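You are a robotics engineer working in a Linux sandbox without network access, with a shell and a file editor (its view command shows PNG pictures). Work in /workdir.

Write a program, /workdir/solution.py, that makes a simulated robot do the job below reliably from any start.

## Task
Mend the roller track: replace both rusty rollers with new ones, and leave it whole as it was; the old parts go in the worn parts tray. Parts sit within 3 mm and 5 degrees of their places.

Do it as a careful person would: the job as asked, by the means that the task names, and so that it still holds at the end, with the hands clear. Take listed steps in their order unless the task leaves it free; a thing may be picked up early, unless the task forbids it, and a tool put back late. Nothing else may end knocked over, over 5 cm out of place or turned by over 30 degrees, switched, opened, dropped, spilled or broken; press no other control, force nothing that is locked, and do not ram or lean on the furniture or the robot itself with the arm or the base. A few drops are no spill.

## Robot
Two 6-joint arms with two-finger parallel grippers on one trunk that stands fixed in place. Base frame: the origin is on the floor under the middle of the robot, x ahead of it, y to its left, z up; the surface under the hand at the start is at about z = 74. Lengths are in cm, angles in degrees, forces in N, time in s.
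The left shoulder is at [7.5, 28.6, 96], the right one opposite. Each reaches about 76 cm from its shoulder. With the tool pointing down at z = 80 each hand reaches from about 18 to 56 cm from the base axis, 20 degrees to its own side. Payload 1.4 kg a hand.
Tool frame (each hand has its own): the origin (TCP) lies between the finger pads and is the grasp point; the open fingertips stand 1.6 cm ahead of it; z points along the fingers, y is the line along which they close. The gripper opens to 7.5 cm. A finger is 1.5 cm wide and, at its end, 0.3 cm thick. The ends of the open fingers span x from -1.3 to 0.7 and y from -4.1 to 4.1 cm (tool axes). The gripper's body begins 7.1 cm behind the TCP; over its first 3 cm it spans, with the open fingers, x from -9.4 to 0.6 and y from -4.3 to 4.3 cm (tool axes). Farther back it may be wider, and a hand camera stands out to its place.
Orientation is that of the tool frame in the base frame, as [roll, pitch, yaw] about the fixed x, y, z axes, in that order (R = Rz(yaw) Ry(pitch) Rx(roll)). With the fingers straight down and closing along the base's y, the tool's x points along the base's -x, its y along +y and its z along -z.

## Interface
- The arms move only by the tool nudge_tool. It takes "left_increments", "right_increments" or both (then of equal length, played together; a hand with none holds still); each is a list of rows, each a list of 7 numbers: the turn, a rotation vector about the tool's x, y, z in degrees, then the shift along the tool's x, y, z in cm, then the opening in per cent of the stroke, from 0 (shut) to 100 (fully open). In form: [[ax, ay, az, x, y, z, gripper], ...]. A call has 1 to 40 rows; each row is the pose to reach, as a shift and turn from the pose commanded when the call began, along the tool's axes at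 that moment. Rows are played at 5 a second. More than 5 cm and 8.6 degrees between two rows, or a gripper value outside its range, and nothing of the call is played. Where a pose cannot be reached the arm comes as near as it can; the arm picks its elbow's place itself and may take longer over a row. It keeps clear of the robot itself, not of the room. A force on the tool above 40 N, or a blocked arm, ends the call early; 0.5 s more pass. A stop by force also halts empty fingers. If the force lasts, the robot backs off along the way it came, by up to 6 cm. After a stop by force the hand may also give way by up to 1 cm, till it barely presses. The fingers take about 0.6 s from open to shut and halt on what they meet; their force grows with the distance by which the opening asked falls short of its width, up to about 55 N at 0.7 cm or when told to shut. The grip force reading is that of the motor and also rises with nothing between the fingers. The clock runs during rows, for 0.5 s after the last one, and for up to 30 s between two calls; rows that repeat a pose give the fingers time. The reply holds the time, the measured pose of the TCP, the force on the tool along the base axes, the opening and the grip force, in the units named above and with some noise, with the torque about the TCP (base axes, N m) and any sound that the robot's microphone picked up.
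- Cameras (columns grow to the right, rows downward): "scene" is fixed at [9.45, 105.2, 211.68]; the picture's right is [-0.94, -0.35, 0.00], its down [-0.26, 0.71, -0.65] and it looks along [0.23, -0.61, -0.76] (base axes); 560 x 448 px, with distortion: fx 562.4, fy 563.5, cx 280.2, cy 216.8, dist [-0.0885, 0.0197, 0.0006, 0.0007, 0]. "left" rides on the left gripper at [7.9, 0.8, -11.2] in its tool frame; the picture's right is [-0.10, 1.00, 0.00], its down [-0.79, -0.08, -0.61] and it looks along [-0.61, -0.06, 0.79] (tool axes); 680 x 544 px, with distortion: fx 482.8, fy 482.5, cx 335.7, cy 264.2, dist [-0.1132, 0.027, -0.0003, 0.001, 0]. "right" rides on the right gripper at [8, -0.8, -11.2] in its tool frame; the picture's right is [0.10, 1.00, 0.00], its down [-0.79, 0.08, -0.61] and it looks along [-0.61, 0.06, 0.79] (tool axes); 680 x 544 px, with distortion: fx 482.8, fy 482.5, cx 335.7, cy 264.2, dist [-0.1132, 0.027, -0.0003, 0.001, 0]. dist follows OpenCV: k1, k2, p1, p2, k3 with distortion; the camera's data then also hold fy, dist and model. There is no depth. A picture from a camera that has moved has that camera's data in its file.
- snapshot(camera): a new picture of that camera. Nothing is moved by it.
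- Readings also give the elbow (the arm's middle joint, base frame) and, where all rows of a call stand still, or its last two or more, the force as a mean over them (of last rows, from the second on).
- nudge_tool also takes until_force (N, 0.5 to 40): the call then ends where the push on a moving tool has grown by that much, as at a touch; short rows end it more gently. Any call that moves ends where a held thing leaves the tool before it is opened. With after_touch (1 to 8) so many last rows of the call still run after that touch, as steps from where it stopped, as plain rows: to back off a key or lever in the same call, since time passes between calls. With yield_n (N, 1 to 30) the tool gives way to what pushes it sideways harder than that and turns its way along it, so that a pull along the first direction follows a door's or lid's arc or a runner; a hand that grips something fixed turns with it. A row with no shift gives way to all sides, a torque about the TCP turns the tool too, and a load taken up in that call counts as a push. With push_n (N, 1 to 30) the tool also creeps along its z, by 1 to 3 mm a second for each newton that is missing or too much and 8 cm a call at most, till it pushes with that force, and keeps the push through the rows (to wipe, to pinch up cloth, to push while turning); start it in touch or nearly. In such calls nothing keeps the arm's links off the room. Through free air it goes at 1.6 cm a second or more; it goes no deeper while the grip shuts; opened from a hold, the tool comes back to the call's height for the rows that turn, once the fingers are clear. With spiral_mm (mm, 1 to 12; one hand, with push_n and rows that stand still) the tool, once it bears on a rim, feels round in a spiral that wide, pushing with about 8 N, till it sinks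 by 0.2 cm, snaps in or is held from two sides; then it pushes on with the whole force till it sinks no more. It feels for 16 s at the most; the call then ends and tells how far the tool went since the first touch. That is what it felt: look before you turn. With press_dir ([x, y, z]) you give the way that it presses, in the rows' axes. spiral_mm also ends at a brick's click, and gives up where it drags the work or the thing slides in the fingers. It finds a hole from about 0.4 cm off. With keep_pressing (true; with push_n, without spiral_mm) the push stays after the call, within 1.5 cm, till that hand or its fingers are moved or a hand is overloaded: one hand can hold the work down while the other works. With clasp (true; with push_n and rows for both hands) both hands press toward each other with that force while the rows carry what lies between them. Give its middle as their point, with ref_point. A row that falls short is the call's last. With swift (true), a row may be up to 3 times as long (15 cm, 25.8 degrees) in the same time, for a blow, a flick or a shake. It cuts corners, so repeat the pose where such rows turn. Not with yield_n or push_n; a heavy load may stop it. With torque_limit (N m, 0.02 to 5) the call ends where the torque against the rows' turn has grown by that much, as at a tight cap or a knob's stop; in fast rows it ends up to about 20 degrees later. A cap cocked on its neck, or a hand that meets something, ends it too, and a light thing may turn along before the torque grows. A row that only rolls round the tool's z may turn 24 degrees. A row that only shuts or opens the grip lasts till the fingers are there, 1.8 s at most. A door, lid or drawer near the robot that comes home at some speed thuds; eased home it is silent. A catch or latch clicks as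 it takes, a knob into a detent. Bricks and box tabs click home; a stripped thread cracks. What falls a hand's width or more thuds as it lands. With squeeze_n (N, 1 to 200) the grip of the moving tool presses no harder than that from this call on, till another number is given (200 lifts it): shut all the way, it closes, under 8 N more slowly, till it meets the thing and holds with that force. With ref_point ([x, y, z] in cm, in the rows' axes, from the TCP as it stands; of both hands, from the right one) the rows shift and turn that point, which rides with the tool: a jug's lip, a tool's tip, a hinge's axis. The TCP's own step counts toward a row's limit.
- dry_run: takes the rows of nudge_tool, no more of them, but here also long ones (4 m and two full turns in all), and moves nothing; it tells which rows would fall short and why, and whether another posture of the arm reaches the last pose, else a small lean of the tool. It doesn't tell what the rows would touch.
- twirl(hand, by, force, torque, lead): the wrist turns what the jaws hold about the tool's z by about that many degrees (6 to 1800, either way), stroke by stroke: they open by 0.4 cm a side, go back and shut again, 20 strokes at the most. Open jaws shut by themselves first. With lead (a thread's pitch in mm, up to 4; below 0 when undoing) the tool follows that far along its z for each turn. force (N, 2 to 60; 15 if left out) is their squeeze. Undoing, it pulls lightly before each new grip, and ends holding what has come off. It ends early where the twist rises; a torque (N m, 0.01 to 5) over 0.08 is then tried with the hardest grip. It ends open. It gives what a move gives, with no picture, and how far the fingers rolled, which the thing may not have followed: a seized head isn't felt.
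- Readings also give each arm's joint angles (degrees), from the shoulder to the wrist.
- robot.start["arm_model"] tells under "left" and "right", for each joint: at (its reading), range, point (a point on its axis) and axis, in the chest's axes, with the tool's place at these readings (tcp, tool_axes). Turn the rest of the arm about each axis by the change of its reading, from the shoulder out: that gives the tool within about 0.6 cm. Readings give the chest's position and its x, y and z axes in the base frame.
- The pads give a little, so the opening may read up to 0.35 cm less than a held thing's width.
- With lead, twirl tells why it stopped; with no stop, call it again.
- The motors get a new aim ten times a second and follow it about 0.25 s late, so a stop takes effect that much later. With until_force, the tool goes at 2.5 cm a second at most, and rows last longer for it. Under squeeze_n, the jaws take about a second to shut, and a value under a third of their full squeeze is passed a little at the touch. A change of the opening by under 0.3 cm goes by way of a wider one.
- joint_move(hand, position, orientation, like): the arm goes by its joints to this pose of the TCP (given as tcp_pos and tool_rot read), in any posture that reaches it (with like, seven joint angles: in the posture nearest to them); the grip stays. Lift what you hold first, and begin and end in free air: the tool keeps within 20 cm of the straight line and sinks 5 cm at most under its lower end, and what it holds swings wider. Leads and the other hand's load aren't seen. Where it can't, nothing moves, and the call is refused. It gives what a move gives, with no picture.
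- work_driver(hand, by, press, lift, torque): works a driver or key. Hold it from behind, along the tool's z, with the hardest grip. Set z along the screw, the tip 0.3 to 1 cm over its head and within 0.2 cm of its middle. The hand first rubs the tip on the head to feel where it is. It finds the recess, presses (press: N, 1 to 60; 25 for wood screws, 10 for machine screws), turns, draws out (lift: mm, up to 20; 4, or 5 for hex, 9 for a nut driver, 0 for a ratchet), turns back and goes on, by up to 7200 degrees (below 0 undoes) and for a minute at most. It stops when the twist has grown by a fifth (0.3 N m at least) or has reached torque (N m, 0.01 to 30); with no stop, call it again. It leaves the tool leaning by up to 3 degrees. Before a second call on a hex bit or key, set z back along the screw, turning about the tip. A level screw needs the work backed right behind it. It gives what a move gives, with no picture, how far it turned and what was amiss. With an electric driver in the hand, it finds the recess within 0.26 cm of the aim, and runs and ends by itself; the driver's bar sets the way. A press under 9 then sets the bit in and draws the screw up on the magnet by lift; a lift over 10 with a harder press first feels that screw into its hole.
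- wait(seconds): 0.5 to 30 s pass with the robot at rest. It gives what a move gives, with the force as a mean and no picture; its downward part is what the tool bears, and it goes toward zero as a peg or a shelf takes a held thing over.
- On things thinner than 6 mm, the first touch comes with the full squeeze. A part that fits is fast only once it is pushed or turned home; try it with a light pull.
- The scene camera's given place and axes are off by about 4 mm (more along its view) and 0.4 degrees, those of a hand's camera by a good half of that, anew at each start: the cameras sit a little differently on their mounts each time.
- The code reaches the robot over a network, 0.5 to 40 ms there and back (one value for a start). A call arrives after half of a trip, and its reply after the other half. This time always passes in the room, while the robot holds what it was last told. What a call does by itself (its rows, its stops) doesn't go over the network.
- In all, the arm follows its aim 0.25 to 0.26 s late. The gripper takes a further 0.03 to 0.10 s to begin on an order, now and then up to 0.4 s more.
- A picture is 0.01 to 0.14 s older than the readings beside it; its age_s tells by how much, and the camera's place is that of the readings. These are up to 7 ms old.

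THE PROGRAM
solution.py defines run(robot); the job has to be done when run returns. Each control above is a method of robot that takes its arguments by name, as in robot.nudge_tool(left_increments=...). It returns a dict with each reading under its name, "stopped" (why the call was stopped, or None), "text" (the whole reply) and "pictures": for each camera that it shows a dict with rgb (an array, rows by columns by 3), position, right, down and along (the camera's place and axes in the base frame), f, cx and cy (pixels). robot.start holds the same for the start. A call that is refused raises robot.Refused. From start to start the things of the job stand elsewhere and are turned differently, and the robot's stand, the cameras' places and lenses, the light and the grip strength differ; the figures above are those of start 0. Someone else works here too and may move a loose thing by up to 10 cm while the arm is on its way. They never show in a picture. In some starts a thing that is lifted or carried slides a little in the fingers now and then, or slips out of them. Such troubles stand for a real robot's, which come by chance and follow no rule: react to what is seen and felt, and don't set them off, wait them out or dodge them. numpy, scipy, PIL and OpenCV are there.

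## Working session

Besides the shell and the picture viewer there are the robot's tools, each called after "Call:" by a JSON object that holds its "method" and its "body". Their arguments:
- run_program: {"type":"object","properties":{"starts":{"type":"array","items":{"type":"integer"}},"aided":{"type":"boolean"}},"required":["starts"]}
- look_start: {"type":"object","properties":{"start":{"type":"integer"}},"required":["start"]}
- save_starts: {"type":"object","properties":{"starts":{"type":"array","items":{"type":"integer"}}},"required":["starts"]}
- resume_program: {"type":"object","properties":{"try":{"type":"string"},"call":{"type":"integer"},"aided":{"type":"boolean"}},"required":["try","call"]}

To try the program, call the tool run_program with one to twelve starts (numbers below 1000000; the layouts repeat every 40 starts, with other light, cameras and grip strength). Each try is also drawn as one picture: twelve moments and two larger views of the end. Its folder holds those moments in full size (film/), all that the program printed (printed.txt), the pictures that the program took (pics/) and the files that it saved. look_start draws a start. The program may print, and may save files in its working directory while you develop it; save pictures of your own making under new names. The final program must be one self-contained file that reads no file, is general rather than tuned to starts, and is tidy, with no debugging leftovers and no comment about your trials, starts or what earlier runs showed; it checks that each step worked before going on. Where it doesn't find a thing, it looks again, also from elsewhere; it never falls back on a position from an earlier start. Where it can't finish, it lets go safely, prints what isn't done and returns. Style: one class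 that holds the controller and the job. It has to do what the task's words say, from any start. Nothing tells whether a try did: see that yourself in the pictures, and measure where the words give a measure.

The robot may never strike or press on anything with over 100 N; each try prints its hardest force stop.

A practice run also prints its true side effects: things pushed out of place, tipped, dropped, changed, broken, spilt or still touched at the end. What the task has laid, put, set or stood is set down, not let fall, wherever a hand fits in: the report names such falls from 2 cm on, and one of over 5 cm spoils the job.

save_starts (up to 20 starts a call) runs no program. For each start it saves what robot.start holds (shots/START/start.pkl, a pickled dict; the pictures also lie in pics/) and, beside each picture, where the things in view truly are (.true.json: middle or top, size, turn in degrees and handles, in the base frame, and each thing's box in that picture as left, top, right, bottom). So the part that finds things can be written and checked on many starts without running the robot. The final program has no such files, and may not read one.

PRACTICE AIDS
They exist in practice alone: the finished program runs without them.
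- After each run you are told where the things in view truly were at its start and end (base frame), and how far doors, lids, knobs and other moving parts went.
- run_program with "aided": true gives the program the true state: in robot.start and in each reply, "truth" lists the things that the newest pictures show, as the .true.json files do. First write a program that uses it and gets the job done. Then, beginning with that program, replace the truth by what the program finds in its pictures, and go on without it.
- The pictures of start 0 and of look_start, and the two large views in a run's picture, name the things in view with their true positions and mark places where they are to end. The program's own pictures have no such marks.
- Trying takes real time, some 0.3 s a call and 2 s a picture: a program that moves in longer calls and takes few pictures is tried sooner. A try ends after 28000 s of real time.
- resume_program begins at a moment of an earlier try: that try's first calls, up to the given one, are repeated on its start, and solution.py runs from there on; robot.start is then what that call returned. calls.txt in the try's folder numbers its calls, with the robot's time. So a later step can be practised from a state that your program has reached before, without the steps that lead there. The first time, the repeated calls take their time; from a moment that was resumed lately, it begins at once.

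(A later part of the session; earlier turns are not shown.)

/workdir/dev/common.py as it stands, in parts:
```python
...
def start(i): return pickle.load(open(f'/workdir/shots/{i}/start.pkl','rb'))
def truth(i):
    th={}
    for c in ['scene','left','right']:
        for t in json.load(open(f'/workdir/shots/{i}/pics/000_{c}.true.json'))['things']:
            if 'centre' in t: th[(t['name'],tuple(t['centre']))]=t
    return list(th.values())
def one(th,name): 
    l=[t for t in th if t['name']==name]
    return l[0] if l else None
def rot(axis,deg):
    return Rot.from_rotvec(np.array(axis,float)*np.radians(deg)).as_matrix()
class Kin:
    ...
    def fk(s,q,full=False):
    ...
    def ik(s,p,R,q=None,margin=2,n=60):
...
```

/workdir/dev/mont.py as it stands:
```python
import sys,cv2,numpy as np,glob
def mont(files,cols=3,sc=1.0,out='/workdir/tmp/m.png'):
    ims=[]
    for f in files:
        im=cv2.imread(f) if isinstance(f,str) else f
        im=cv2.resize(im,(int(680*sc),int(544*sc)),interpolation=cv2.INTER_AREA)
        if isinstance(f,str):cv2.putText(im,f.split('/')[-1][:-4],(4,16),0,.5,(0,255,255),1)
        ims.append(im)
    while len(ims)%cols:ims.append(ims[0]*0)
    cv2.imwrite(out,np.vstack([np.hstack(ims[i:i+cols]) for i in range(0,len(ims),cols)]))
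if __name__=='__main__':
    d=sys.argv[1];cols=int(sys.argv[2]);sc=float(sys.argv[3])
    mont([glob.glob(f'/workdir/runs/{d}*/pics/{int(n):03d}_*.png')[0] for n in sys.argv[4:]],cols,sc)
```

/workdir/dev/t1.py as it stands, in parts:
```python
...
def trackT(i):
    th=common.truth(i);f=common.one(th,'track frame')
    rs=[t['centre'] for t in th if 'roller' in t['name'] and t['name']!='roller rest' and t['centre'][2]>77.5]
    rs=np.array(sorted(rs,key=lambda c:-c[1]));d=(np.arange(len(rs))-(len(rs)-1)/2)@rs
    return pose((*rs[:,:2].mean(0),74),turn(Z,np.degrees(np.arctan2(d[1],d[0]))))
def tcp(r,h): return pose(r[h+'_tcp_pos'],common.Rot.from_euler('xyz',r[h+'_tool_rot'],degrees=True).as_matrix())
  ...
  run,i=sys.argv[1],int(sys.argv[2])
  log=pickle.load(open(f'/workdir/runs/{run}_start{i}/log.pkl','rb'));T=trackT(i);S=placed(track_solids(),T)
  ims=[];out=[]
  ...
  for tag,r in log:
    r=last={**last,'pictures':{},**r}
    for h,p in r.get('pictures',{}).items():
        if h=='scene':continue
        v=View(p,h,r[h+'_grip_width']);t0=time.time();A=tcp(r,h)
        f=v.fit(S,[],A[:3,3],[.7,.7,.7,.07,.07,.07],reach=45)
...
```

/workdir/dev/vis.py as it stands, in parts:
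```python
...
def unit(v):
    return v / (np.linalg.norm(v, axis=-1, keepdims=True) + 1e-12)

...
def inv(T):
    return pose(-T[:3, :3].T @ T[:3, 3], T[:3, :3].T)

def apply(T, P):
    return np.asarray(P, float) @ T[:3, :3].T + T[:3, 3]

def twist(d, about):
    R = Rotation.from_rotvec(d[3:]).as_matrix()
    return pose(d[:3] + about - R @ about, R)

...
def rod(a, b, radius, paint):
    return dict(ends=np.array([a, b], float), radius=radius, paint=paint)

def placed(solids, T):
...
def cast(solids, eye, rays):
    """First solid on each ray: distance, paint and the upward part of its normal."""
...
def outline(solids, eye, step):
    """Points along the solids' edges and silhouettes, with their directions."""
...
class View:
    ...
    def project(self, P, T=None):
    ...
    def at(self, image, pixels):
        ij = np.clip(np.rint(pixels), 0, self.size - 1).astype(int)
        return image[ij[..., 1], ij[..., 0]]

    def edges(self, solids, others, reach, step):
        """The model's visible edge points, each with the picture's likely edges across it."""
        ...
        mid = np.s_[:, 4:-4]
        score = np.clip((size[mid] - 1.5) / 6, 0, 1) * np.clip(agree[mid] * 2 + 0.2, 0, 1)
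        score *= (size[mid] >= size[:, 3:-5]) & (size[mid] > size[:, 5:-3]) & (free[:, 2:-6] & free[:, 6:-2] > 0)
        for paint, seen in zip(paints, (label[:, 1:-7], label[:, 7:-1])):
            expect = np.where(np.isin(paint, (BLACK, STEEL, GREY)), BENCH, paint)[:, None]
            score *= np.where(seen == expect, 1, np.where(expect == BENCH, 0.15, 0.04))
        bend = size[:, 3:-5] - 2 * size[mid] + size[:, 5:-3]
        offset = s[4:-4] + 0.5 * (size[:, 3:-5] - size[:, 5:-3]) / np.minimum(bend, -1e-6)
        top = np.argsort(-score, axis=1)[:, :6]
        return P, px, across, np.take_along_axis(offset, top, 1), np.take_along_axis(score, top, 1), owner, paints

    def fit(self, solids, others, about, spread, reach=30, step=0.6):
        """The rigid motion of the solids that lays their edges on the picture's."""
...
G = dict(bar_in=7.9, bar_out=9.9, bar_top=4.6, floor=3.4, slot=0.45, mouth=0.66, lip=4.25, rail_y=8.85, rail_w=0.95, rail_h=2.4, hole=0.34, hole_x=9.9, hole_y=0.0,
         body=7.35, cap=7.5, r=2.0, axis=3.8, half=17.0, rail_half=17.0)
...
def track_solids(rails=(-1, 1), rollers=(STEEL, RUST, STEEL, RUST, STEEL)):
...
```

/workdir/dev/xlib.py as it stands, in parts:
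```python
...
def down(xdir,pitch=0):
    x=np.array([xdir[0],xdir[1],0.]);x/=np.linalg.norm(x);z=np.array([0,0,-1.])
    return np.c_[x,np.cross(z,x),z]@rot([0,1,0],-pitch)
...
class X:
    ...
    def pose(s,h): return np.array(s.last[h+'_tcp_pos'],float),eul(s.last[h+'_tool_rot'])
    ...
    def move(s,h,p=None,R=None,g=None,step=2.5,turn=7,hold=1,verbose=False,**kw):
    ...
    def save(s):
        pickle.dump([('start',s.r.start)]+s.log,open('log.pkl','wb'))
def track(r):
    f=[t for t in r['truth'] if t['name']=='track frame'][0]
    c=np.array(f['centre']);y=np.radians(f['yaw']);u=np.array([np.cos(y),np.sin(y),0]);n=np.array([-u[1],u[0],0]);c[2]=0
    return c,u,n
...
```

View /workdir/tmp/m.png

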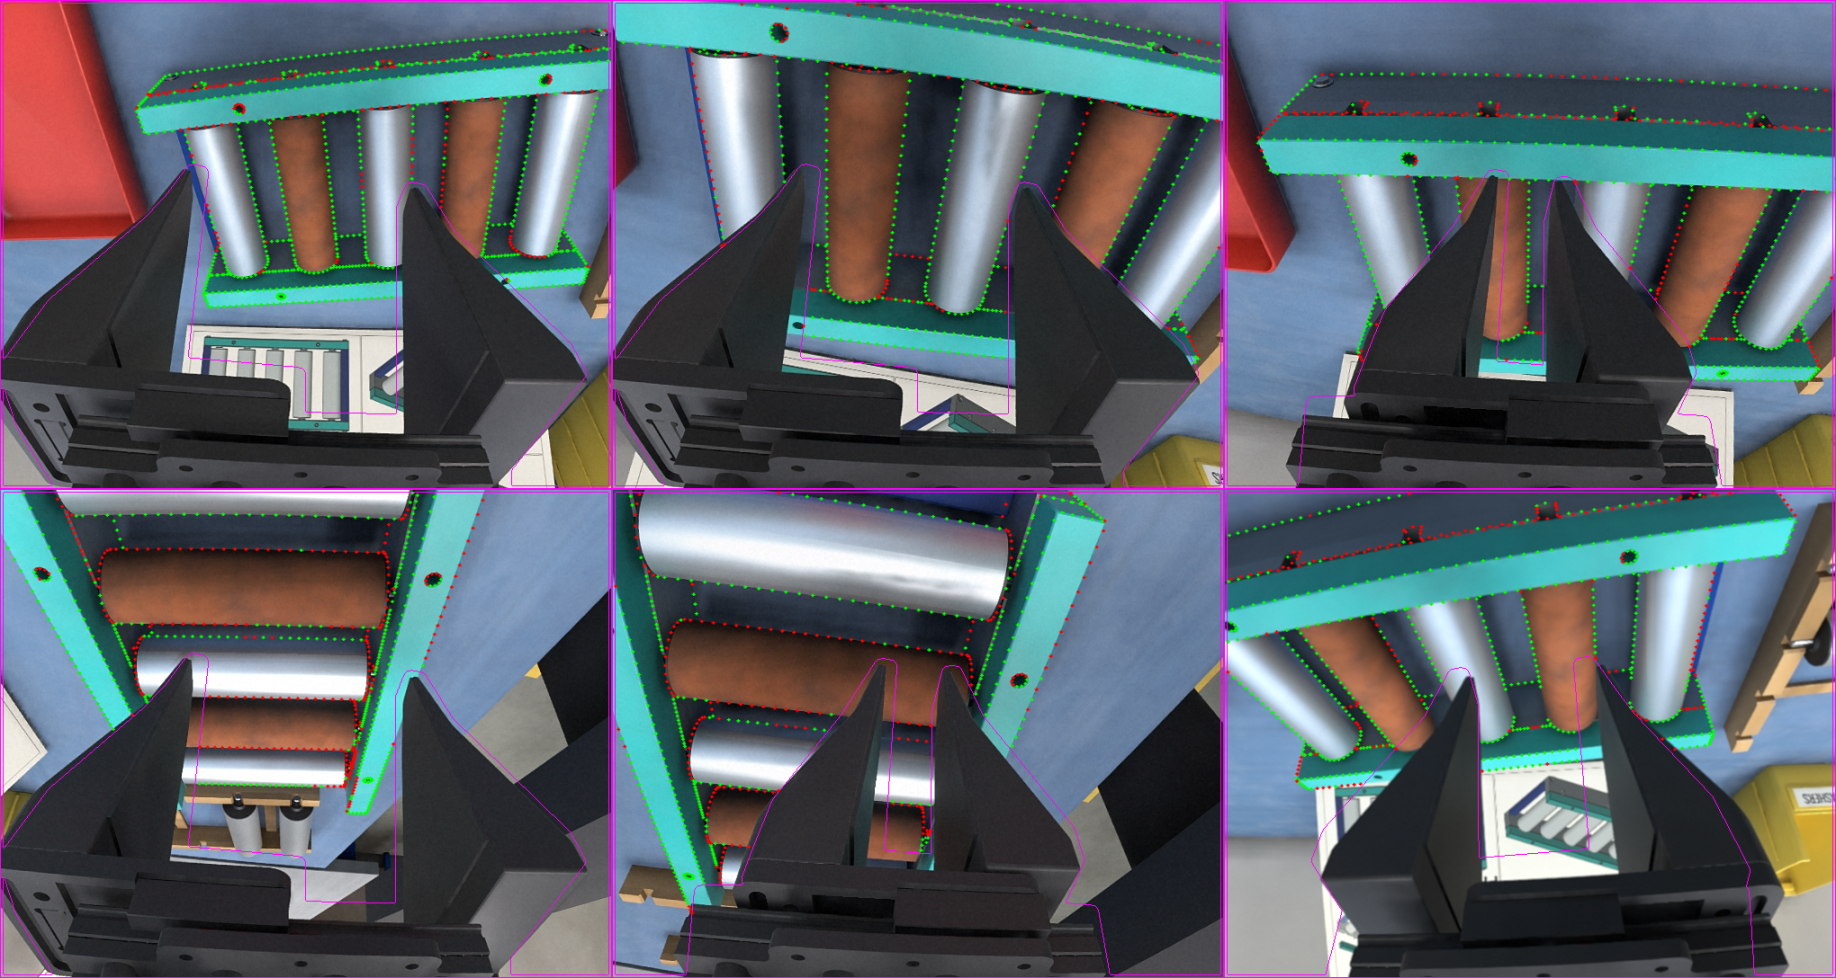

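```bash
cd /workdir/dev && cat > calib.py <<'E'
from t1 import *
import vis
from scipy.spatial import cKDTree
def views(run,i,only=None,skip=()):
    log=pickle.load(open(f'/workdir/runs/{run}_start{i}/log.pkl','rb'));last={};k=0
    for tag,r in log:
        r=last={**last,'pictures':{},**r}
        for h,p in r['pictures'].items():
            if h=='scene':continue
            k+=1
            if only is None or k in only: yield View(p,h,r[h+'_grip_width']),tcp(r,h)
data=[]
for run,i,only,rails in(('004',5,None,(-1,1)),('004',10,None,(-1,1)),('003',0,range(13,18),(1,))):
    T=trackT(i)
    for v,A in views(run,i,only):
        f=v.fit(placed(track_solids(rails),T),[],A[:3,3],[.7,.7,.7,.07,.07,.07],reach=45)
        if f and f['support']>.45:
            v.T=inv(T)@inv(f['C'])@v.T;data.append((v,rails))
print(len(data))
names=[k for k in G if k not in('hole_y','axis')]
for it in range(4):
    HH=np.eye(len(names)+1)/.3**2;bb=np.zeros(len(names)+1);sup=[]
    for v,rails in data:
        S=track_solids(rails);f=v.fit(S,[],np.zeros(3),[.5,.5,.5,.03,.03,.03],reach=6)
        v.T=inv(f['C'])@v.T;sup.append((f['support'],f['rms']))
        P,px,across,offset,score,owner,paints=v.edges(S,[],5,.6)
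        w=score*np.exp(-.5*(offset/[3,2,1.3,1.0][it])**2);j=w.argmax(1);r=offset[np.arange(len(j)),j];w=w.max(1)*(8 if len(rails)==1 else 1)
        P0=outline(S,v.T[:3,3],.6)[0];idx=cKDTree(P0).query(P)[1]
        Jg=[]
        for k in names:
            for eps in (1e-5,-1e-5):
                G[k]+=eps;P1=outline(track_solids(rails),v.T[:3,3],.6)[0];G[k]-=eps
                if len(P1)==len(P0):break
            Jg.append(((v.project(P1[idx])-px)*across).sum(1)/eps if len(P1)==len(P0) else 0*r)
        lum=lambda s:v.at(v.rgb,px+across*(r+s)[:,None]).mean(1)
        Jg.append(-(lum(3)-lum(-3))/(lum(3)+lum(-3)))
        Jg=np.array(Jg).T
        Jp=np.stack([((v.project(apply(twist(e*1e-4,np.zeros(3)),P))-px)*across).sum(1)/1e-4 for e in np.eye(6)],1)
        J=np.c_[Jp,Jg];H=J.T@(J*w[:,None]);b=J.T@(w*r);Ai=np.linalg.inv(H[:6,:6]+np.eye(6)*1e-3)
        HH+=H[6:,6:]-H[6:,:6]@Ai@H[:6,6:];bb+=b[6:]-H[6:,:6]@Ai@b[:6]
    d=np.linalg.solve(HH,bb)
    for k,x in zip(names,d):G[k]+=x
    print(np.mean(sup,0),{k:round(float(G[k]),3) for k in names},'bias',d[-1])
E
time python3 calib.py
```

```text
93
[0.67 0.5 ] {'bar_in': 7.837, 'bar_out': 9.899, 'bar_top': 4.684, 'floor': 3.459, 'slot': 0.418, 'mouth': 0.632, 'lip': 4.484, 'rail_y': 8.83, 'rail_w': 0.935, 'rail_h': 2.309, 'hole': 0.359, 'hole_x': 9.899, 'body': 7.226, 'cap': 7.5, 'r': 1.989, 'half': 17.008, 'rail_half': 16.964} bias 0.3039431717700822
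[0.75 0.38] {'bar_in': 7.827, 'bar_out': 9.898, 'bar_top': 4.694, 'floor': 3.472, 'slot': 0.416, 'mouth': 0.638, 'lip': 4.52, 'rail_y': 8.824, 'rail_w': 0.929, 'rail_h': 2.294, 'hole': 0.365, 'hole_x': 9.896, 'body': 7.197, 'cap': 7.5, 'r': 1.99, 'half': 17.002, 'rail_half': 16.958} bias 0.4690697393613912
[0.74 0.37] {'bar_in': 7.826, 'bar_out': 9.9, 'bar_top': 4.695, 'floor': 3.461, 'slot': 0.425, 'mouth': 0.64, 'lip': 4.517, 'rail_y': 8.823, 'rail_w': 0.926, 'rail_h': 2.289, 'hole': 0.366, 'hole_x': 9.896, 'body': 7.189, 'cap': 7.5, 'r': 1.991, 'half': 17.0, 'rail_half': 16.958} bias 0.494966261791587
[0.73 0.37] {'bar_in': 7.827, 'bar_out': 9.903, 'bar_top': 4.695, 'floor': 3.455, 'slot': 0.43, 'mouth': 0.641, 'lip': 4.508, 'rail_y': 8.824, 'rail_w': 0.926, 'rail_h': 2.288, 'hole': 0.366, 'hole_x': 9.897, 'body': 7.188, 'cap': 7.5, 'r': 1.992, 'half': 16.999, 'rail_half': 16.96} bias 0.47270349429078884
real	1m26.178s
user	1m25.779s
sys	0m0.480s
```

```bash
cd /workdir/dev && python3 - <<'E'
s=open('vis.py').read()
import re
s=re.sub(r"G = dict\(.*?\)\n","G = dict(bar_in=7.82, bar_out=9.9, bar_top=4.62, floor=3.4, slot=0.44, mouth=0.65, lip=4.4, rail_y=8.83, rail_w=0.93, rail_h=2.36, hole=0.365, hole_x=9.9, hole_y=0.0,\n         body=7.2, cap=7.32, r=2.0, axis=3.8, half=17.0, rail_half=16.97)\n",s,flags=re.S)
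s=s.replace("        top = np.argsort(-score","        light = profile.mean(2) + 5\n        offset += 0.47 * (light[:, 7:-1] - light[:, 1:-7]) / (light[:, 7:-1] + light[:, 1:-7])\n        top = np.argsort(-score")
open('vis.py','w').write(s)
E
cat > t2.py <<'E'
from t1 import *
exec(open('calib.py').read().split('data=[]')[0])
T=trackT(0);ims=[]
for (v,A),(x,y) in zip(views('003',0,(13,14,15,17)),((190,90),(190,0),(260,120),(200,110))):
    S=track_solids((1,))
    f=v.fit(placed(S,T),[],A[:3,3],[.7,.7,.7,.07,.07,.07],reach=45);v.T=inv(T)@inv(f['C'])@v.T;print(f['support'],f['rms'])
    im=cv2.resize((255*(v.rgb[y:y+130,x:x+200]/255)**.7).astype(np.uint8)[:,:,::-1],None,fx=4.5,fy=4.5,interpolation=cv2.INTER_CUBIC)
    def dots(S,col,step=.08):
        P=outline([dict(s,mute=False) for s in S],v.T[:3,3],step)[0]
        P=P[cast(track_solids((1,)),v.T[:3,3],unit(P-v.T[:3,3]))[0]>np.linalg.norm(P-v.T[:3,3],axis=1)-.1]
        for p in (v.project(P)-[x,y]+.5)*4.5-.5: cv2.circle(im,(int(p[0]),int(p[1])),1,col,-1)
    dots(S,(0,255,0),.2)
    dots([rod((9.9,-8.85,4.6),(9.9,-8.85,4.61),.22,0),rod((9.9,-8.85,5.55),(9.9,-8.85,5.56),.31,0),rod((9.9,-8.85,5.9),(9.9,-8.85,5.91),.17,0),rod((6.6,-7.33,3.8),(6.6,-7.34,3.8),.7,0),rod((6.6,-7.7,3.8),(6.6,-7.71,3.8),.42,0)],(0,0,255))
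    ims.append(im)
cv2.imwrite('../tmp/m.png',np.vstack([np.hstack(ims[:2]),np.hstack(ims[2:])]))
E
python3 t2.py
```

```text
0.7575757575757576 0.5217970865909408
0.6793587174348698 0.4513986371793468
0.7773019271948608 0.4661649128222131
0.6915254237288135 0.36693078316766625
```

View /workdir/tmp/m.png

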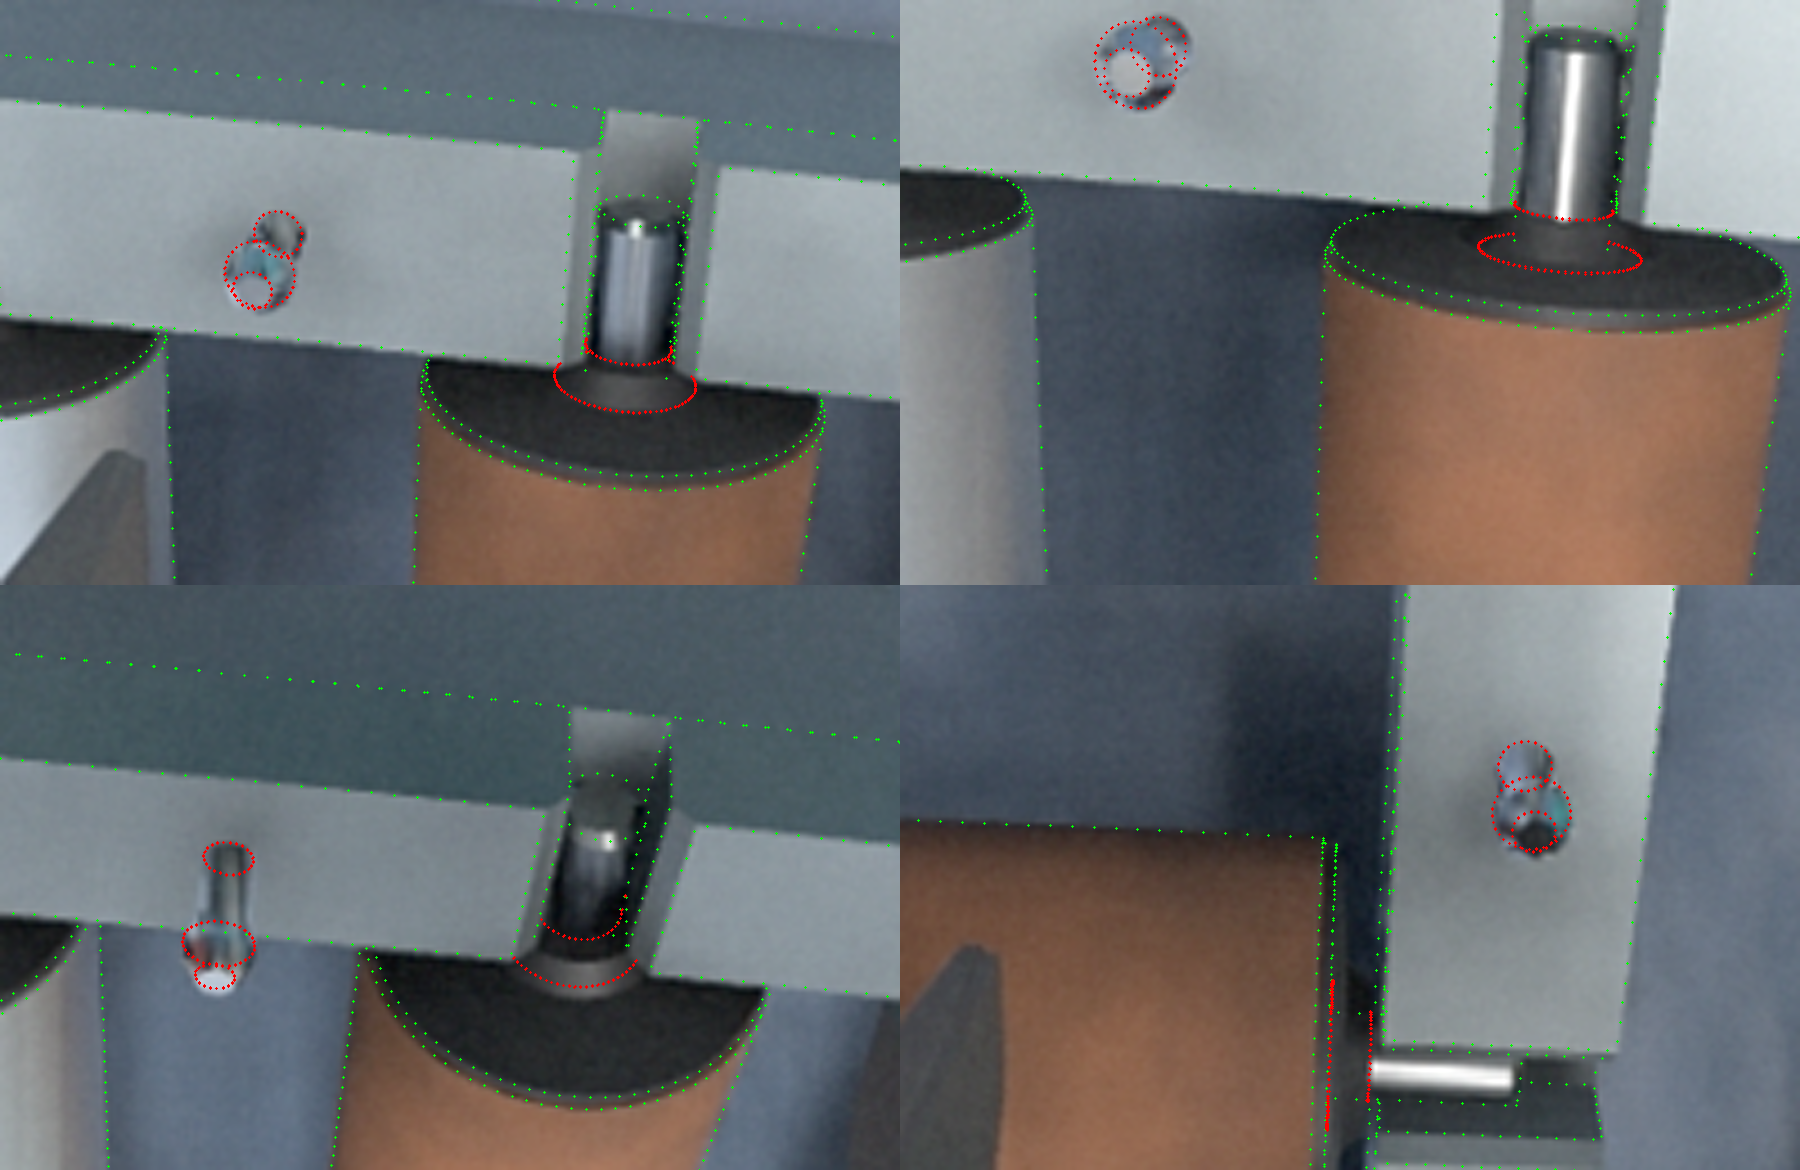

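```bash
cd /workdir/dev && python3 - <<'E'
import pickle
from common import *
np.set_printoptions(precision=2,suppress=True,linewidth=200)
log=pickle.load(open('/workdir/runs/004_start5/log.pkl','rb'))
s=log[0][1]
for h in('right','left'):
  K=Kin(s['arm_model'][h]);E=[]
  for t,r in log:
    if h+'_tcp_pos' in r:
        q=np.array(r[h+'_joint angles'])[K.k];p,R=K.fk(q)
        E.append(np.r_[p-r[h+'_tcp_pos'],np.degrees(Rot.from_matrix(R@Rot.from_euler('xyz',r[h+'_tool_rot'],degrees=True).as_matrix().T).as_rotvec())])
  print(np.mean(E,0),np.std(E,0),np.abs(E).max(0))
E
sed -n '/^class Kin/,$p' common.py > kin_part.py
cat > e3.py <<'E'
def run(robot):
    x=X(robot);h='right';K=Kin(robot.start['arm_model'][h])
    c,u,n=track(robot.start);rec=[]
    try:
        x.move('left',[28,40,100],down([-1,0]))
        for p,R in (([30,-15,90],down([0,-1])),([48,-5,90],down([-1,0],20))):
            x.move(h,p,R)
            q0,e=K.ik(*x.cmd[h],q=np.array(x.last[h+'_joint angles'])[K.k])
            seq=[3]+list(np.arange(2.5,-2.6,-.25))+list(np.arange(-2,2.1,.25))
            for a in seq:
                q=q0+a*np.array([1,1,1,1,1,1]);r=x.move(h,*K.fk(q),hold=1)
                qm,e=K.ik(*x.pose(h),q=q,n=5)
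                print('%5.2f'%a,np.round(np.array(r[h+'_joint angles'])[K.k]-q,1),np.round(np.array(r[h+'_joint angles'])[K.k]-q0,1),r[h+'_ft_force'],r['t'])
    finally:
        x.save()
E
cat xlib.py kin_part.py e3.py > ../solution.py
```

```text
[ 0.01  0.    0.01  0.02 -0.01  0.01] [0.03 0.02 0.02 0.04 0.06 0.07] [0.06 0.05 0.06 0.1  0.11 0.1 ]
[ 0.01  0.01 -0.    0.02  0.02 -0.01] [0.02 0.02 0.03 0.04 0.06 0.05] [0.06 0.06 0.06 0.13 0.11 0.11]
```

Call:
{"method": "run_program", "body": {"starts": [5], "aided": true}}

```text
start 5: the program ran to its end; ended at 82 s after 81 calls; force stops 0; side effects: none; picture: runs/005_start5/film.png
truly, at the start (base frame, cm): track frame middle [41.8, -3.4, 77.0], turned -77.0 degrees; track roller middle [39.0, 9.5, 77.8], turned -77.0 degrees; track roller middle [31.9, 27.2, 76.8], turned 12.0 degrees; track roller middle [41.8, -3.4, 77.8], turned -77.0 degrees; track roller middle [38.4, 28.5, 76.8], turned 12.0 degrees; track roller middle [44.7, -16.3, 77.8], turned -77.0 degrees; guide rail middle [33.2, -5.4, 79.8], turned -77.0 degrees; guide rail middle [50.5, -1.5, 79.8], turned -77.0 degrees; rusty roller middle [40.4, 3.0, 77.8], turned -77.0 degrees; rusty roller middle [43.3, -9.9, 77.8], turned -77.0 degrees; worn parts tray top [39.4, -34.9, 74.4], turned -81.0 degrees; roller rest middle [41.7, 29.2, 75.6], turned 12.0 degrees; worn parts tray middle [39.4, -34.9, 76.0], turned -81.0 degrees; leaflet middle [73.3, -0.5, 87.3], turned -84.0 degrees
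truly, at the end (base frame, cm): track frame middle [41.8, -3.4, 77.0], turned -77.0 degrees; track roller middle [39.0, 9.5, 77.8], turned -77.0 degrees; track roller middle [31.9, 27.2, 76.8], turned 12.0 degrees; track roller middle [41.8, -3.4, 77.8], turned -77.0 degrees; track roller middle [38.4, 28.5, 76.8], turned 12.0 degrees; track roller middle [44.7, -16.3, 77.8], turned -77.0 degrees; guide rail middle [33.2, -5.4, 79.8], turned -77.0 degrees; guide rail middle [50.5, -1.5, 79.8], turned -77.0 degrees; rusty roller middle [40.4, 3.0, 77.8], turned -77.0 degrees; rusty roller middle [43.3, -9.9, 77.8], turned -77.0 degrees; worn parts tray top [39.4, -34.9, 74.4], turned -81.0 degrees; leaflet middle [73.3, -0.5, 87.3], turned -84.0 degrees; roller rest middle [41.7, 29.2, 75.6], turned 12.0 degrees; worn parts tray middle [39.4, -34.9, 76.0], turned -81.0 degrees
0.9 -0.3  0.6  0.4  0.3] [-0.6, 0.6, -0.6] 57.1
-0.25 [ 0.2  1.  -0.2  0.4  0.3  0.5] [-0.   0.8 -0.5  0.1  0.   0.3] [1.8, 0.7, 0.1] 58.0
-0.50 [0.2 0.9 0.  0.1 0.3 0.2] [-0.3  0.4 -0.5 -0.4 -0.2 -0.3] [1.0, 1.8, 0.1] 58.9
-0.75 [ 0.   1.  -0.1  0.5  0.2  0.2] [-0.7  0.3 -0.9 -0.3 -0.6 -0.5] [-0.8, 0.1, -1.4] 59.8
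-1.00 [ 0.3  1.1 -0.4  0.7  0.4  0.5] [-0.7  0.1 -1.4 -0.3 -0.6 -0.5] [0.0, -0.8, -0.5] 60.7
-1.25 [ 0.2  1.2 -0.3  0.7  0.5  0.2] [-1.  -0.  -1.6 -0.6 -0.8 -1. ] [1.4, 0.8, 0.5] 61.6
-1.50 [ 0.2  1.2 -0.1  0.4  0.3  0.3] [-1.3 -0.3 -1.6 -1.1 -1.2 -1.2] [0.4, -0.2, 0.2] 62.5
-1.75 [0.  0.9 0.1 0.4 0.2 0.5] [-1.7 -0.8 -1.7 -1.4 -1.6 -1.2] [0.7, 0.8, -0.2] 63.5
-2.00 [ 0.1  1.1 -0.5  0.7  0.2  0.2] [-1.9 -0.9 -2.5 -1.3 -1.8 -1.8] [-1.3, -0.7, -1.6] 64.4
-2.25 [ 0.2  1.  -0.3  0.4  0.5  0.4] [-2.  -1.2 -2.6 -1.9 -1.8 -1.8] [-2.9, -2.0, -0.7] 65.3
-2.50 [ 0.3  1.  -0.1  0.1  0.3  0.2] [-2.2 -1.5 -2.6 -2.4 -2.2 -2.3] [2.4, 2.8, 0.1] 66.2
-2.00 [-0.   0.4  0.4 -0.6 -0.1 -0.1] [-2.  -1.6 -1.6 -2.6 -2.1 -2.1] [0.0, 0.3, 0.9] 67.1
-1.75 [-0.2  0.1  0.2 -0.2 -0.  -0.1] [-1.9 -1.6 -1.6 -2.  -1.8 -1.8] [-0.7, -1.0, -1.0] 68.0
-1.50 [-0.2 -0.1 -0.1 -0.4 -0.2 -0.3] [-1.7 -1.6 -1.6 -1.9 -1.7 -1.8] [2.3, 0.6, 1.0] 68.9
-1.25 [-0.2 -0.3  0.1 -0.3 -0.1  0. ] [-1.4 -1.5 -1.2 -1.6 -1.4 -1.2] [-0.2, 0.1, 0.1] 69.8
-1.00 [-0.2 -0.5  0.3 -0.6 -0.4 -0.1] [-1.2 -1.5 -0.7 -1.6 -1.4 -1.1] [1.0, -0.1, 0.2] 70.8
-0.75 [-0.2 -0.7  0.3 -0.1 -0.1  0. ] [-0.9 -1.4 -0.5 -0.9 -0.9 -0.7] [-4.0, -2.1, -0.1] 71.7
-0.50 [-0.2 -0.7  0.2 -0.3 -0.3 -0.1] [-0.7 -1.2 -0.3 -0.8 -0.8 -0.6] [-0.4, -0.5, -0.2] 72.6
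-0.25 [-0.2 -0.8  0.1 -0.1 -0.1 -0.4] [-0.4 -1.  -0.2 -0.4 -0.4 -0.6] [-0.5, -0.6, 1.0] 73.5
 0.00 [-0.2 -0.7 -0.2 -0.2 -0.3 -0.1] [-0.2 -0.7 -0.2 -0.2 -0.3 -0.1] [-2.2, -1.1, 0.3] 74.4
 0.25 [-0.2 -0.6 -0.4 -0.3 -0.2 -0.3] [ 0.1 -0.3 -0.2 -0.1  0.  -0. ] [-0.2, -0.6, 0.4] 75.3
 0.50 [-0.4 -0.5 -0.4 -0.1 -0.5 -0. ] [ 0.1 -0.   0.1  0.4  0.   0.5] [-0.3, -0.1, -0.4] 76.2
 0.75 [-0.3 -0.6 -0.5 -0.1 -0.3 -0.2] [0.5 0.2 0.2 0.6 0.4 0.6] [-0.6, -0.6, 0.7] 77.1
 1.00 [-0.4 -0.5 -0.5  0.2 -0.4 -0.4] [0.6 0.5 0.5 1.2 0.6 0.6] [-1.8, -1.0, 0.3] 78.0
 1.25 [-0.3 -0.5 -0.7  0.2 -0.3 -0.5] [1.  0.8 0.5 1.4 0.9 0.8] [-1.6, -1.2, 0.1] 79.0
 1.50 [-0.4 -0.6 -0.7  0.  -0.3 -0.3] [1.1 0.9 0.8 1.5 1.2 1.2] [0.0, -0.4, 0.7] 79.9
 1.75 [-0.4 -0.6 -0.4  0.1 -0.5 -0.4] [1.4 1.2 1.3 1.8 1.2 1.4] [-0.3, -1.2, 0.6] 80.8
 2.00 [-0.4 -0.4 -0.2 -0.2 -0.5 -0.6] [1.6 1.6 1.8 1.8 1.5 1.4] [-0.7, -1.1, 0.4] 81.7
```

```bash
cd /workdir/runs/005_start5 && head -48 printed.txt | cut -c1-100
```

```text
 3.00 [-0.3 -0.7 -0.3 -0.2 -0.3 -0.1] [2.7 2.3 2.7 2.8 2.7 2.9] [0.4, -0.2, 1.1] 7.6
 2.50 [-0.1 -0.2  0.2  0.3  0.1  0.3] [2.4 2.3 2.7 2.8 2.6 2.8] [-0.2, 0.2, 0.5] 8.5
 2.25 [ 0.1  0.   0.2  0.5  0.2 -0. ] [2.3 2.3 2.5 2.7 2.5 2.2] [-0.7, -0.8, 0.1] 9.4
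 2.00 [0.2 0.3 0.4 0.1 0.4 0.1] [2.2 2.3 2.4 2.1 2.4 2.1] [-0.8, 0.2, -1.1] 10.3
 1.75 [0.3 0.5 0.2 0.4 0.2 0.1] [2.  2.3 2.  2.1 2.  1.8] [-0.7, -0.1, -0.2] 11.2
 1.50 [ 0.1  0.6  0.5 -0.1  0.3  0.3] [1.6 2.1 2.  1.4 1.8 1.8] [-0.2, 0.6, -0.6] 12.2
 1.25 [0.2 0.7 0.4 0.1 0.1 0.3] [1.4 2.  1.7 1.3 1.4 1.5] [-0.8, 0.3, -0.2] 13.1
 1.00 [0.1 0.6 0.6 0.  0.2 0.2] [1.1 1.6 1.6 1.  1.2 1.2] [0.4, 0.9, -0.7] 14.0
 0.75 [0.3 0.5 0.4 0.3 0.1 0.3] [1.  1.3 1.2 1.  0.9 1. ] [0.1, 0.2, -0.8] 14.9
 0.50 [0.1 0.6 0.5 0.2 0.2 0.2] [0.6 1.1 1.  0.7 0.7 0.7] [-1.2, 0.5, -0.7] 15.8
 0.25 [0.1 0.7 0.1 0.4 0.1 0.2] [0.3 1.  0.4 0.6 0.4 0.4] [-0.1, -0.2, -1.5] 16.7
 0.00 [0.3 0.6 0.1 0.4 0.4 0.4] [0.3 0.6 0.1 0.4 0.4 0.4] [0.4, 0.2, -0.1] 17.6
-0.25 [0.1 0.5 0.3 0.3 0.4 0.3] [-0.2  0.3  0.1  0.   0.2  0. ] [-0.2, 0.2, -1.0] 18.5
-0.50 [0.1 0.5 0.5 0.1 0.3 0.4] [-0.4 -0.  -0.  -0.4 -0.2 -0.1] [-0.2, -0.1, -1.2] 19.4
-0.75 [0.2 0.6 0.4 0.2 0.2 0.5] [-0.6 -0.1 -0.3 -0.6 -0.5 -0.3] [0.2, 0.6, -1.0] 20.4
-1.00 [0.1 0.7 0.4 0.2 0.1 0. ] [-0.9 -0.3 -0.6 -0.8 -0.9 -1. ] [0.3, 0.6, -1.3] 21.3
-1.25 [ 0.1  0.3  0.4 -0.3  0.3 -0. ] [-1.2 -0.9 -0.8 -1.6 -0.9 -1.3] [-1.3, -0.2, -0.2] 22.2
-1.50 [0.1 0.5 0.3 0.1 0.4 0.1] [-1.4 -1.  -1.2 -1.4 -1.1 -1.4] [-0.2, 0.1, -0.6] 23.1
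-1.75 [0.2 0.6 0.3 0.4 0.5 0.2] [-1.6 -1.1 -1.4 -1.4 -1.2 -1.6] [-0.3, 0.1, -0.2] 24.0
-2.00 [-0.1  0.6  0.4  0.4  0.4  0.1] [-2.1 -1.4 -1.6 -1.6 -1.6 -1.9] [-0.3, 0.2, -1.2] 24.9
-2.25 [-0.1  0.6  0.1  0.5  0.1  0.2] [-2.4 -1.6 -2.1 -1.8 -2.1 -2.1] [0.4, -0.2, -0.8] 25.8
-2.50 [0.  0.6 0.3 0.3 0.3 0. ] [-2.5 -1.9 -2.2 -2.2 -2.2 -2.5] [-0.1, 0.5, -0.3] 26.7
-2.00 [-0.4  0.1 -0.1 -0.1 -0.2 -0.5] [-2.4 -1.9 -2.1 -2.1 -2.2 -2.5] [1.3, 0.1, 0.9] 27.6
-1.75 [-0.4 -0.1 -0.4 -0.2 -0.2 -0.6] [-2.2 -1.8 -2.1 -2.  -1.9 -2.4] [-0.1, -1.0, 0.0] 28.6
-1.50 [-0.5 -0.2 -0.2 -0.5 -0.4 -0.8] [-2.  -1.7 -1.7 -2.  -1.9 -2.3] [-0.8, 0.1, 0.3] 29.5
-1.25 [-0.3 -0.3 -0.2 -0.4 -0.4 -0.3] [-1.6 -1.5 -1.4 -1.7 -1.6 -1.6] [0.3, 0.4, 0.7] 30.4
-1.00 [-0.4 -0.5 -0.  -0.4 -0.4 -0.4] [-1.4 -1.5 -1.  -1.4 -1.4 -1.4] [-0.6, -1.1, 1.2] 31.3
-0.75 [-0.4 -0.5  0.  -0.4 -0.4 -0.4] [-1.2 -1.2 -0.7 -1.2 -1.1 -1.2] [-0.7, -1.5, 0.0] 32.2
-0.50 [-0.6 -0.4 -0.  -0.3 -0.6 -0.7] [-1.1 -0.9 -0.5 -0.8 -1.1 -1.2] [-0.3, -0.6, 0.1] 33.1
-0.25 [-0.2 -0.5 -0.1 -0.3 -0.4 -0.5] [-0.5 -0.7 -0.3 -0.6 -0.6 -0.8] [0.5, -1.0, 1.3] 34.0
 0.00 [-0.2 -0.3 -0.1 -0.4 -0.2 -0.1] [-0.2 -0.3 -0.1 -0.4 -0.2 -0.1] [0.3, 0.0, 0.8] 34.9
 0.25 [-0.4 -0.4 -0.2 -0.4 -0.5 -0.2] [-0.2 -0.1  0.1 -0.2 -0.2  0. ] [0.0, -0.5, 0.4] 35.9
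 0.50 [-0.3 -0.5 -0.1 -0.5 -0.3 -0.1] [ 0.2 -0.   0.4  0.   0.2  0.4] [0.9, -0.1, 0.7] 36.8
 0.75 [-0.4 -0.4 -0.3 -0.  -0.5 -0.2] [0.3 0.4 0.5 0.7 0.3 0.5] [-0.8, -1.1, -0.2] 37.7
 1.00 [-0.5 -0.4 -0.4 -0.2 -0.3 -0.4] [0.5 0.6 0.6 0.8 0.7 0.6] [0.7, -0.4, 0.6] 38.6
 1.25 [-0.4 -0.5 -0.2 -0.3 -0.5 -0.3] [0.8 0.8 1.1 0.9 0.8 0.9] [0.6, -0.3, 1.3] 39.5
 1.50 [-0.2 -0.4 -0.  -0.5 -0.2 -0.1] [1.3 1.1 1.5 1.  1.3 1.4] [-0.7, -1.1, -1.1] 40.4
 1.75 [-0.4 -0.3 -0.3 -0.3 -0.5 -0.3] [1.3 1.5 1.5 1.4 1.3 1.4] [0.1, -1.1, 0.6] 41.3
 2.00 [-0.3 -0.3 -0.4 -0.5 -0.4 -0.2] [1.7 1.7 1.6 1.5 1.6 1.8] [0.1, -0.5, 0.4] 42.2
 3.00 [-0.2 -1.   0.2 -0.3 -0.4 -0.4] [2.8 2.  3.2 2.7 2.6 2.6] [0.0, -0.1, 0.6] 47.0
 2.50 [-0.  -0.5  0.6  0.  -0.1  0.1] [2.5 2.  3.1 2.5 2.4 2.6] [0.3, 0.1, 0.0] 48.0
 2.25 [ 0.2 -0.3  0.4  0.3  0.1  0.3] [2.5 2.  2.6 2.5 2.3 2.6] [-1.0, -0.3, -1.5] 48.9
 2.00 [ 0.2 -0.   0.6 -0.2  0.3  0.4] [2.2 2.  2.6 1.8 2.3 2.4] [1.1, 1.1, 0.3] 49.8
 1.75 [ 0.2  0.2  0.7 -0.   0.6  0.5] [2.  2.  2.4 1.7 2.3 2.3] [-1.6, -0.9, -1.4] 50.7
 1.50 [ 0.2  0.4  0.7 -0.3  0.4  0.2] [1.7 1.9 2.2 1.2 1.9 1.7] [1.5, 0.8, 0.0] 51.6
 1.25 [ 0.1  0.5  0.9 -0.3  0.4  0.3] [1.4 1.8 2.1 0.9 1.6 1.6] [1.2, 0.2, -0.3] 52.5
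 1.00 [0.1 0.8 0.3 0.2 0.3 0.4] [1.1 1.8 1.3 1.2 1.3 1.4] [-0.1, 0.6, -0.7] 53.4
 0.75 [0.1 0.8 0.3 0.2 0.3 0.2] [0.9 1.6 1.  0.9 1.  1. ] [-0.5, 1.1, -0.9] 54.4
```

```bash
cd /workdir/dev && cat > reach2.py <<'E'
from common import *
s=start(0);Z=np.array([0,0,1.])
K={h:Kin(s['arm_model'][h]) for h in('left','right')}
def ok(h,p,R):
    q,e=K[h].ik(p,R,margin=4);return e<.1 and q[2]>28
def down(x,pit):
    z=-Z;return np.c_[x,np.cross(z,x),z]@rot([0,1,0],-pit)
for i in range(40):
    th=truth(i);f=one(th,'track frame');c=np.array(f['centre']);y=np.radians(f['yaw'])
    u=np.array([np.cos(y),np.sin(y),0]);n=np.array([-u[1],u[0],0]);c[2]=74
    out=[]
    for h,sg in(('left',-1),('right',1)):
      for k in (-1,1):
        best=None
        for roll in (0,10,20,30):
            for pit in (25,35,45,55):
                good=True
                for tilt,dz,dn in((0,0,0),(14,2.5,0),(14,7,-3)):
                    R=rot(u,-tilt)@rot(n,sg*roll)@down(-n,pit);p=c+u*6.6*k+Z*(4+dz)+n*(dn-1)
                    good=good and ok(h,p,R)
                if good:best=(roll,pit);break
            if best:break
        out.append(best)
    rs=[t for t in th if t['name']=='track roller' and t['centre'][2]<77.2];o2=[]
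    for t in rs:
        y=np.radians(t['yaw']);a=np.array([-np.sin(y),np.cos(y),0])
        o2.append([''.join(str(int(ok('left',np.array(t['centre'])+Z*.3,down(a*sg,pit)) and ok('left',np.array(t['centre'])+Z*8,down(a*sg,pit)))) for pit in(25,35,45)) for sg in(1,-1)])
    print(i,c[:2],f['yaw'],'L',out[0],out[1],'R',out[2],out[3],o2)
E
python3 reach2.py
```

```text
0 [49.2 -9.3] -91.0 L (0, 35) (10, 55) R (0, 25) (0, 25) [['110', '111'], ['111', '111']]
1 [37.3  2.5] -104.0 L (0, 25) (0, 25) R (0, 25) (0, 25) [['110', '111'], ['110', '111']]
2 [34.  -6.5] -93.0 L (0, 25) (0, 25) R (0, 25) (0, 25) [['111', '000'], ['111', '000']]
3 [ 50.5 -14.8] -95.0 L (0, 45) (30, 55) R (0, 25) (0, 25) [['110', '111'], ['110', '111']]
4 [ 44.2 -17.9] -107.0 L (0, 45) (10, 55) R (0, 25) (0, 25) [['111', '000'], ['111', '100']]
5 [41.8 -3.4] -77.0 L (0, 25) (0, 35) R (0, 25) (0, 25) [['111', '000'], ['111', '100']]
6 [36. -6.] -74.0 L (0, 25) (0, 35) R (0, 25) (0, 25) [['100', '111'], ['110', '111']]
7 [ 53.4 -11.1] -99.0 L (0, 45) (20, 55) R (0, 35) (0, 25) [['111', '110'], ['111', '100']]
8 [41.  -3.3] -102.0 L (0, 25) (0, 25) R (0, 25) (0, 25) [['111', '000'], ['111', '000']]
9 [42.  -4.4] -79.0 L (0, 25) (0, 45) R (0, 25) (0, 25) [['111', '000'], ['111', '000']]
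10 [39.6 -0.6] -102.0 L (0, 25) (0, 25) R (0, 25) (0, 25) [['111', '110'], ['111', '110']]
11 [ 43.2 -12.9] -71.0 L (0, 25) (30, 25) R (0, 25) (0, 25) [['111', '000'], ['111', '000']]
12 [51.3 -1.7] -103.0 L (0, 25) (0, 45) R (0, 45) (0, 25) [['111', '110'], ['111', '111']]
13 [51.1 -9.5] -89.0 L (0, 35) (20, 45) R (0, 25) (0, 25) [['000', '111'], ['000', '111']]
14 [50.6 -3.5] -93.0 L (0, 25) (0, 45) R (0, 35) (0, 25) [['000', '111'], ['000', '111']]
15 [ 51.  -18.6] -81.0 L (10, 45) None R (0, 25) (0, 25) [['111', '000'], ['111', '000']]
16 [ 35.4 -12.5] -78.0 L (0, 25) (10, 45) R (0, 25) (0, 25) [['111', '000'], ['111', '000']]
17 [41.7 -4. ] -103.0 L (0, 25) (0, 25) R (0, 25) (0, 25) [['111', '000'], ['111', '000']]
18 [31.3 -5.2] -98.0 L (0, 25) (0, 25) R (0, 25) (0, 25) [['100', '110'], ['110', '111']]
19 [50.1 -8.8] -79.0 L (0, 35) (20, 45) R (0, 25) (0, 25) [['111', '111'], ['111', '111']]
20 [40.7 -8.5] -102.0 L (0, 25) (0, 35) R (0, 25) (0, 25) [['111', '000'], ['111', '000']]
21 [48.2 -6.5] -114.0 L (0, 35) (0, 45) R (0, 35) (0, 25) [['000', '111'], ['100', '111']]
22 [ 51.3 -17.4] -76.0 L (10, 45) None R (0, 25) (0, 25) [['111', '000'], ['111', '000']]
23 [42.2  0.6] -77.0 L (0, 25) (0, 25) R (0, 25) (0, 25) [['000', '111'], ['000', '111']]
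24 [51.4 -5.3] -91.0 L (0, 35) (0, 55) R (0, 35) (0, 25) [['110', '111'], ['110', '111']]
25 [48.9 -6.9] -94.0 L (0, 25) (0, 55) R (0, 25) (0, 25) [['111', '000'], ['111', '000']]
26 [51.  -5.4] -86.0 L (0, 25) (10, 55) R (0, 35) (0, 25) [['111', '000'], ['111', '000']]
27 [ 46. -13.] -54.0 L (10, 25) None R (0, 25) (0, 25) [['111', '000'], ['111', '100']]
28 [50.6 -8.7] -72.0 L (0, 35) (30, 35) R (0, 25) (0, 25) [['111', '110'], ['111', '110']]
29 [ 54.6 -13.5] -95.0 L (0, 55) (30, 55) R (0, 35) (0, 25) [['111', '100'], ['111', '100']]
30 [ 35.8 -10.7] -55.0 L (0, 25) (20, 25) R (0, 25) (0, 25) [['111', '000'], ['111', '000']]
31 [51.2 -8.8] -117.0 L (0, 45) (0, 45) R (0, 35) (0, 25) [['111', '110'], ['111', '111']]
32 [ 38.3 -10.2] -74.0 L (0, 25) (10, 35) R (0, 25) (0, 25) [['111', '110'], ['111', '111']]
33 [51.3 -7.6] -82.0 L (0, 35) (20, 45) R (0, 25) (0, 25) [['111', '110'], ['111', '110']]
34 [ 41.5 -17.8] -121.0 L (0, 35) (0, 55) R (0, 25) (0, 25) [['111', '100'], ['111', '110']]
35 [40.  -0.8] -92.0 L (0, 25) (0, 25) R (0, 25) (0, 25) [['000', '111'], ['000', '111']]
36 [46.2  6.1] -38.0 L (0, 25) (10, 25) R (0, 25) (0, 35) [['110', '111'], ['110', '111']]
37 [41.7 -3.5] -98.0 L (0, 25) (0, 25) R (0, 25) (0, 25) [['111', '111'], ['111', '111']]
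38 [31.8  2.4] -92.0 L (0, 25) (0, 25) R (0, 25) (0, 25) [['000', '110'], ['100', '111']]
39 [ 44.3 -16.6] -93.0 L (0, 35) (20, 55) R (0, 25) (0, 25) [['111', '100'], ['111', '110']]
```

```bash
cd /workdir/dev && cat > t3.py <<'E'
from t1 import *
exec(open('calib.py').read().split('data=[]')[0])
vs=list(views('004',5))
a,b=vs[8][0],vs[6][0]
ims=[]
for v in (vs[0][0],vs[6][0]):
    im=cv2.resize((255*(v.rgb[170:]/255)**.55).astype(np.uint8)[:,:,::-1],None,fx=2,fy=2,interpolation=cv2.INTER_CUBIC)
    for x in range(0,680,50): cv2.line(im,(2*x,0),(2*x,8),(0,0,255));cv2.putText(im,str(x),(2*x,20),0,.45,(0,0,255))
    for y in range(200,544,50):
        cv2.putText(im,str(y),(0,2*(y-170)),0,.45,(0,0,255))
        for x in range(0,680,50): cv2.circle(im,(2*x,2*(y-170)),1,(0,0,255),-1)
    ims.append(im)
cv2.imwrite('../tmp/m.png',np.vstack(ims))
print(inv(vs[0][1])@vs[0][0].read)
np.set_printoptions(precision=4)
for h in('left','right'):
    print(np.mean([inv(tcp(common.start(i),h))@View(common.start(i)['pictures'][h]).read for i in range(20)],0))
E
python3 t3.py
```

```text
[[  0.1   -0.79  -0.61   7.97]
 [  1.     0.08   0.06  -0.78]
 [ -0.    -0.61   0.79 -11.07]
 [  0.     0.     0.     1.  ]]
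[[ -0.0975  -0.7869  -0.6094   7.9572]
 [  0.9952  -0.0771  -0.0596   0.794 ]
 [ -0.0001  -0.6123   0.7906 -11.1789]
 [  0.       0.       0.       1.    ]]
[[  0.0975  -0.7868  -0.6095   7.9449]
 [  0.9952   0.0772   0.0595  -0.7824]
 [  0.0003  -0.6123   0.7906 -11.0848]
 [  0.       0.       0.       1.    ]]
```

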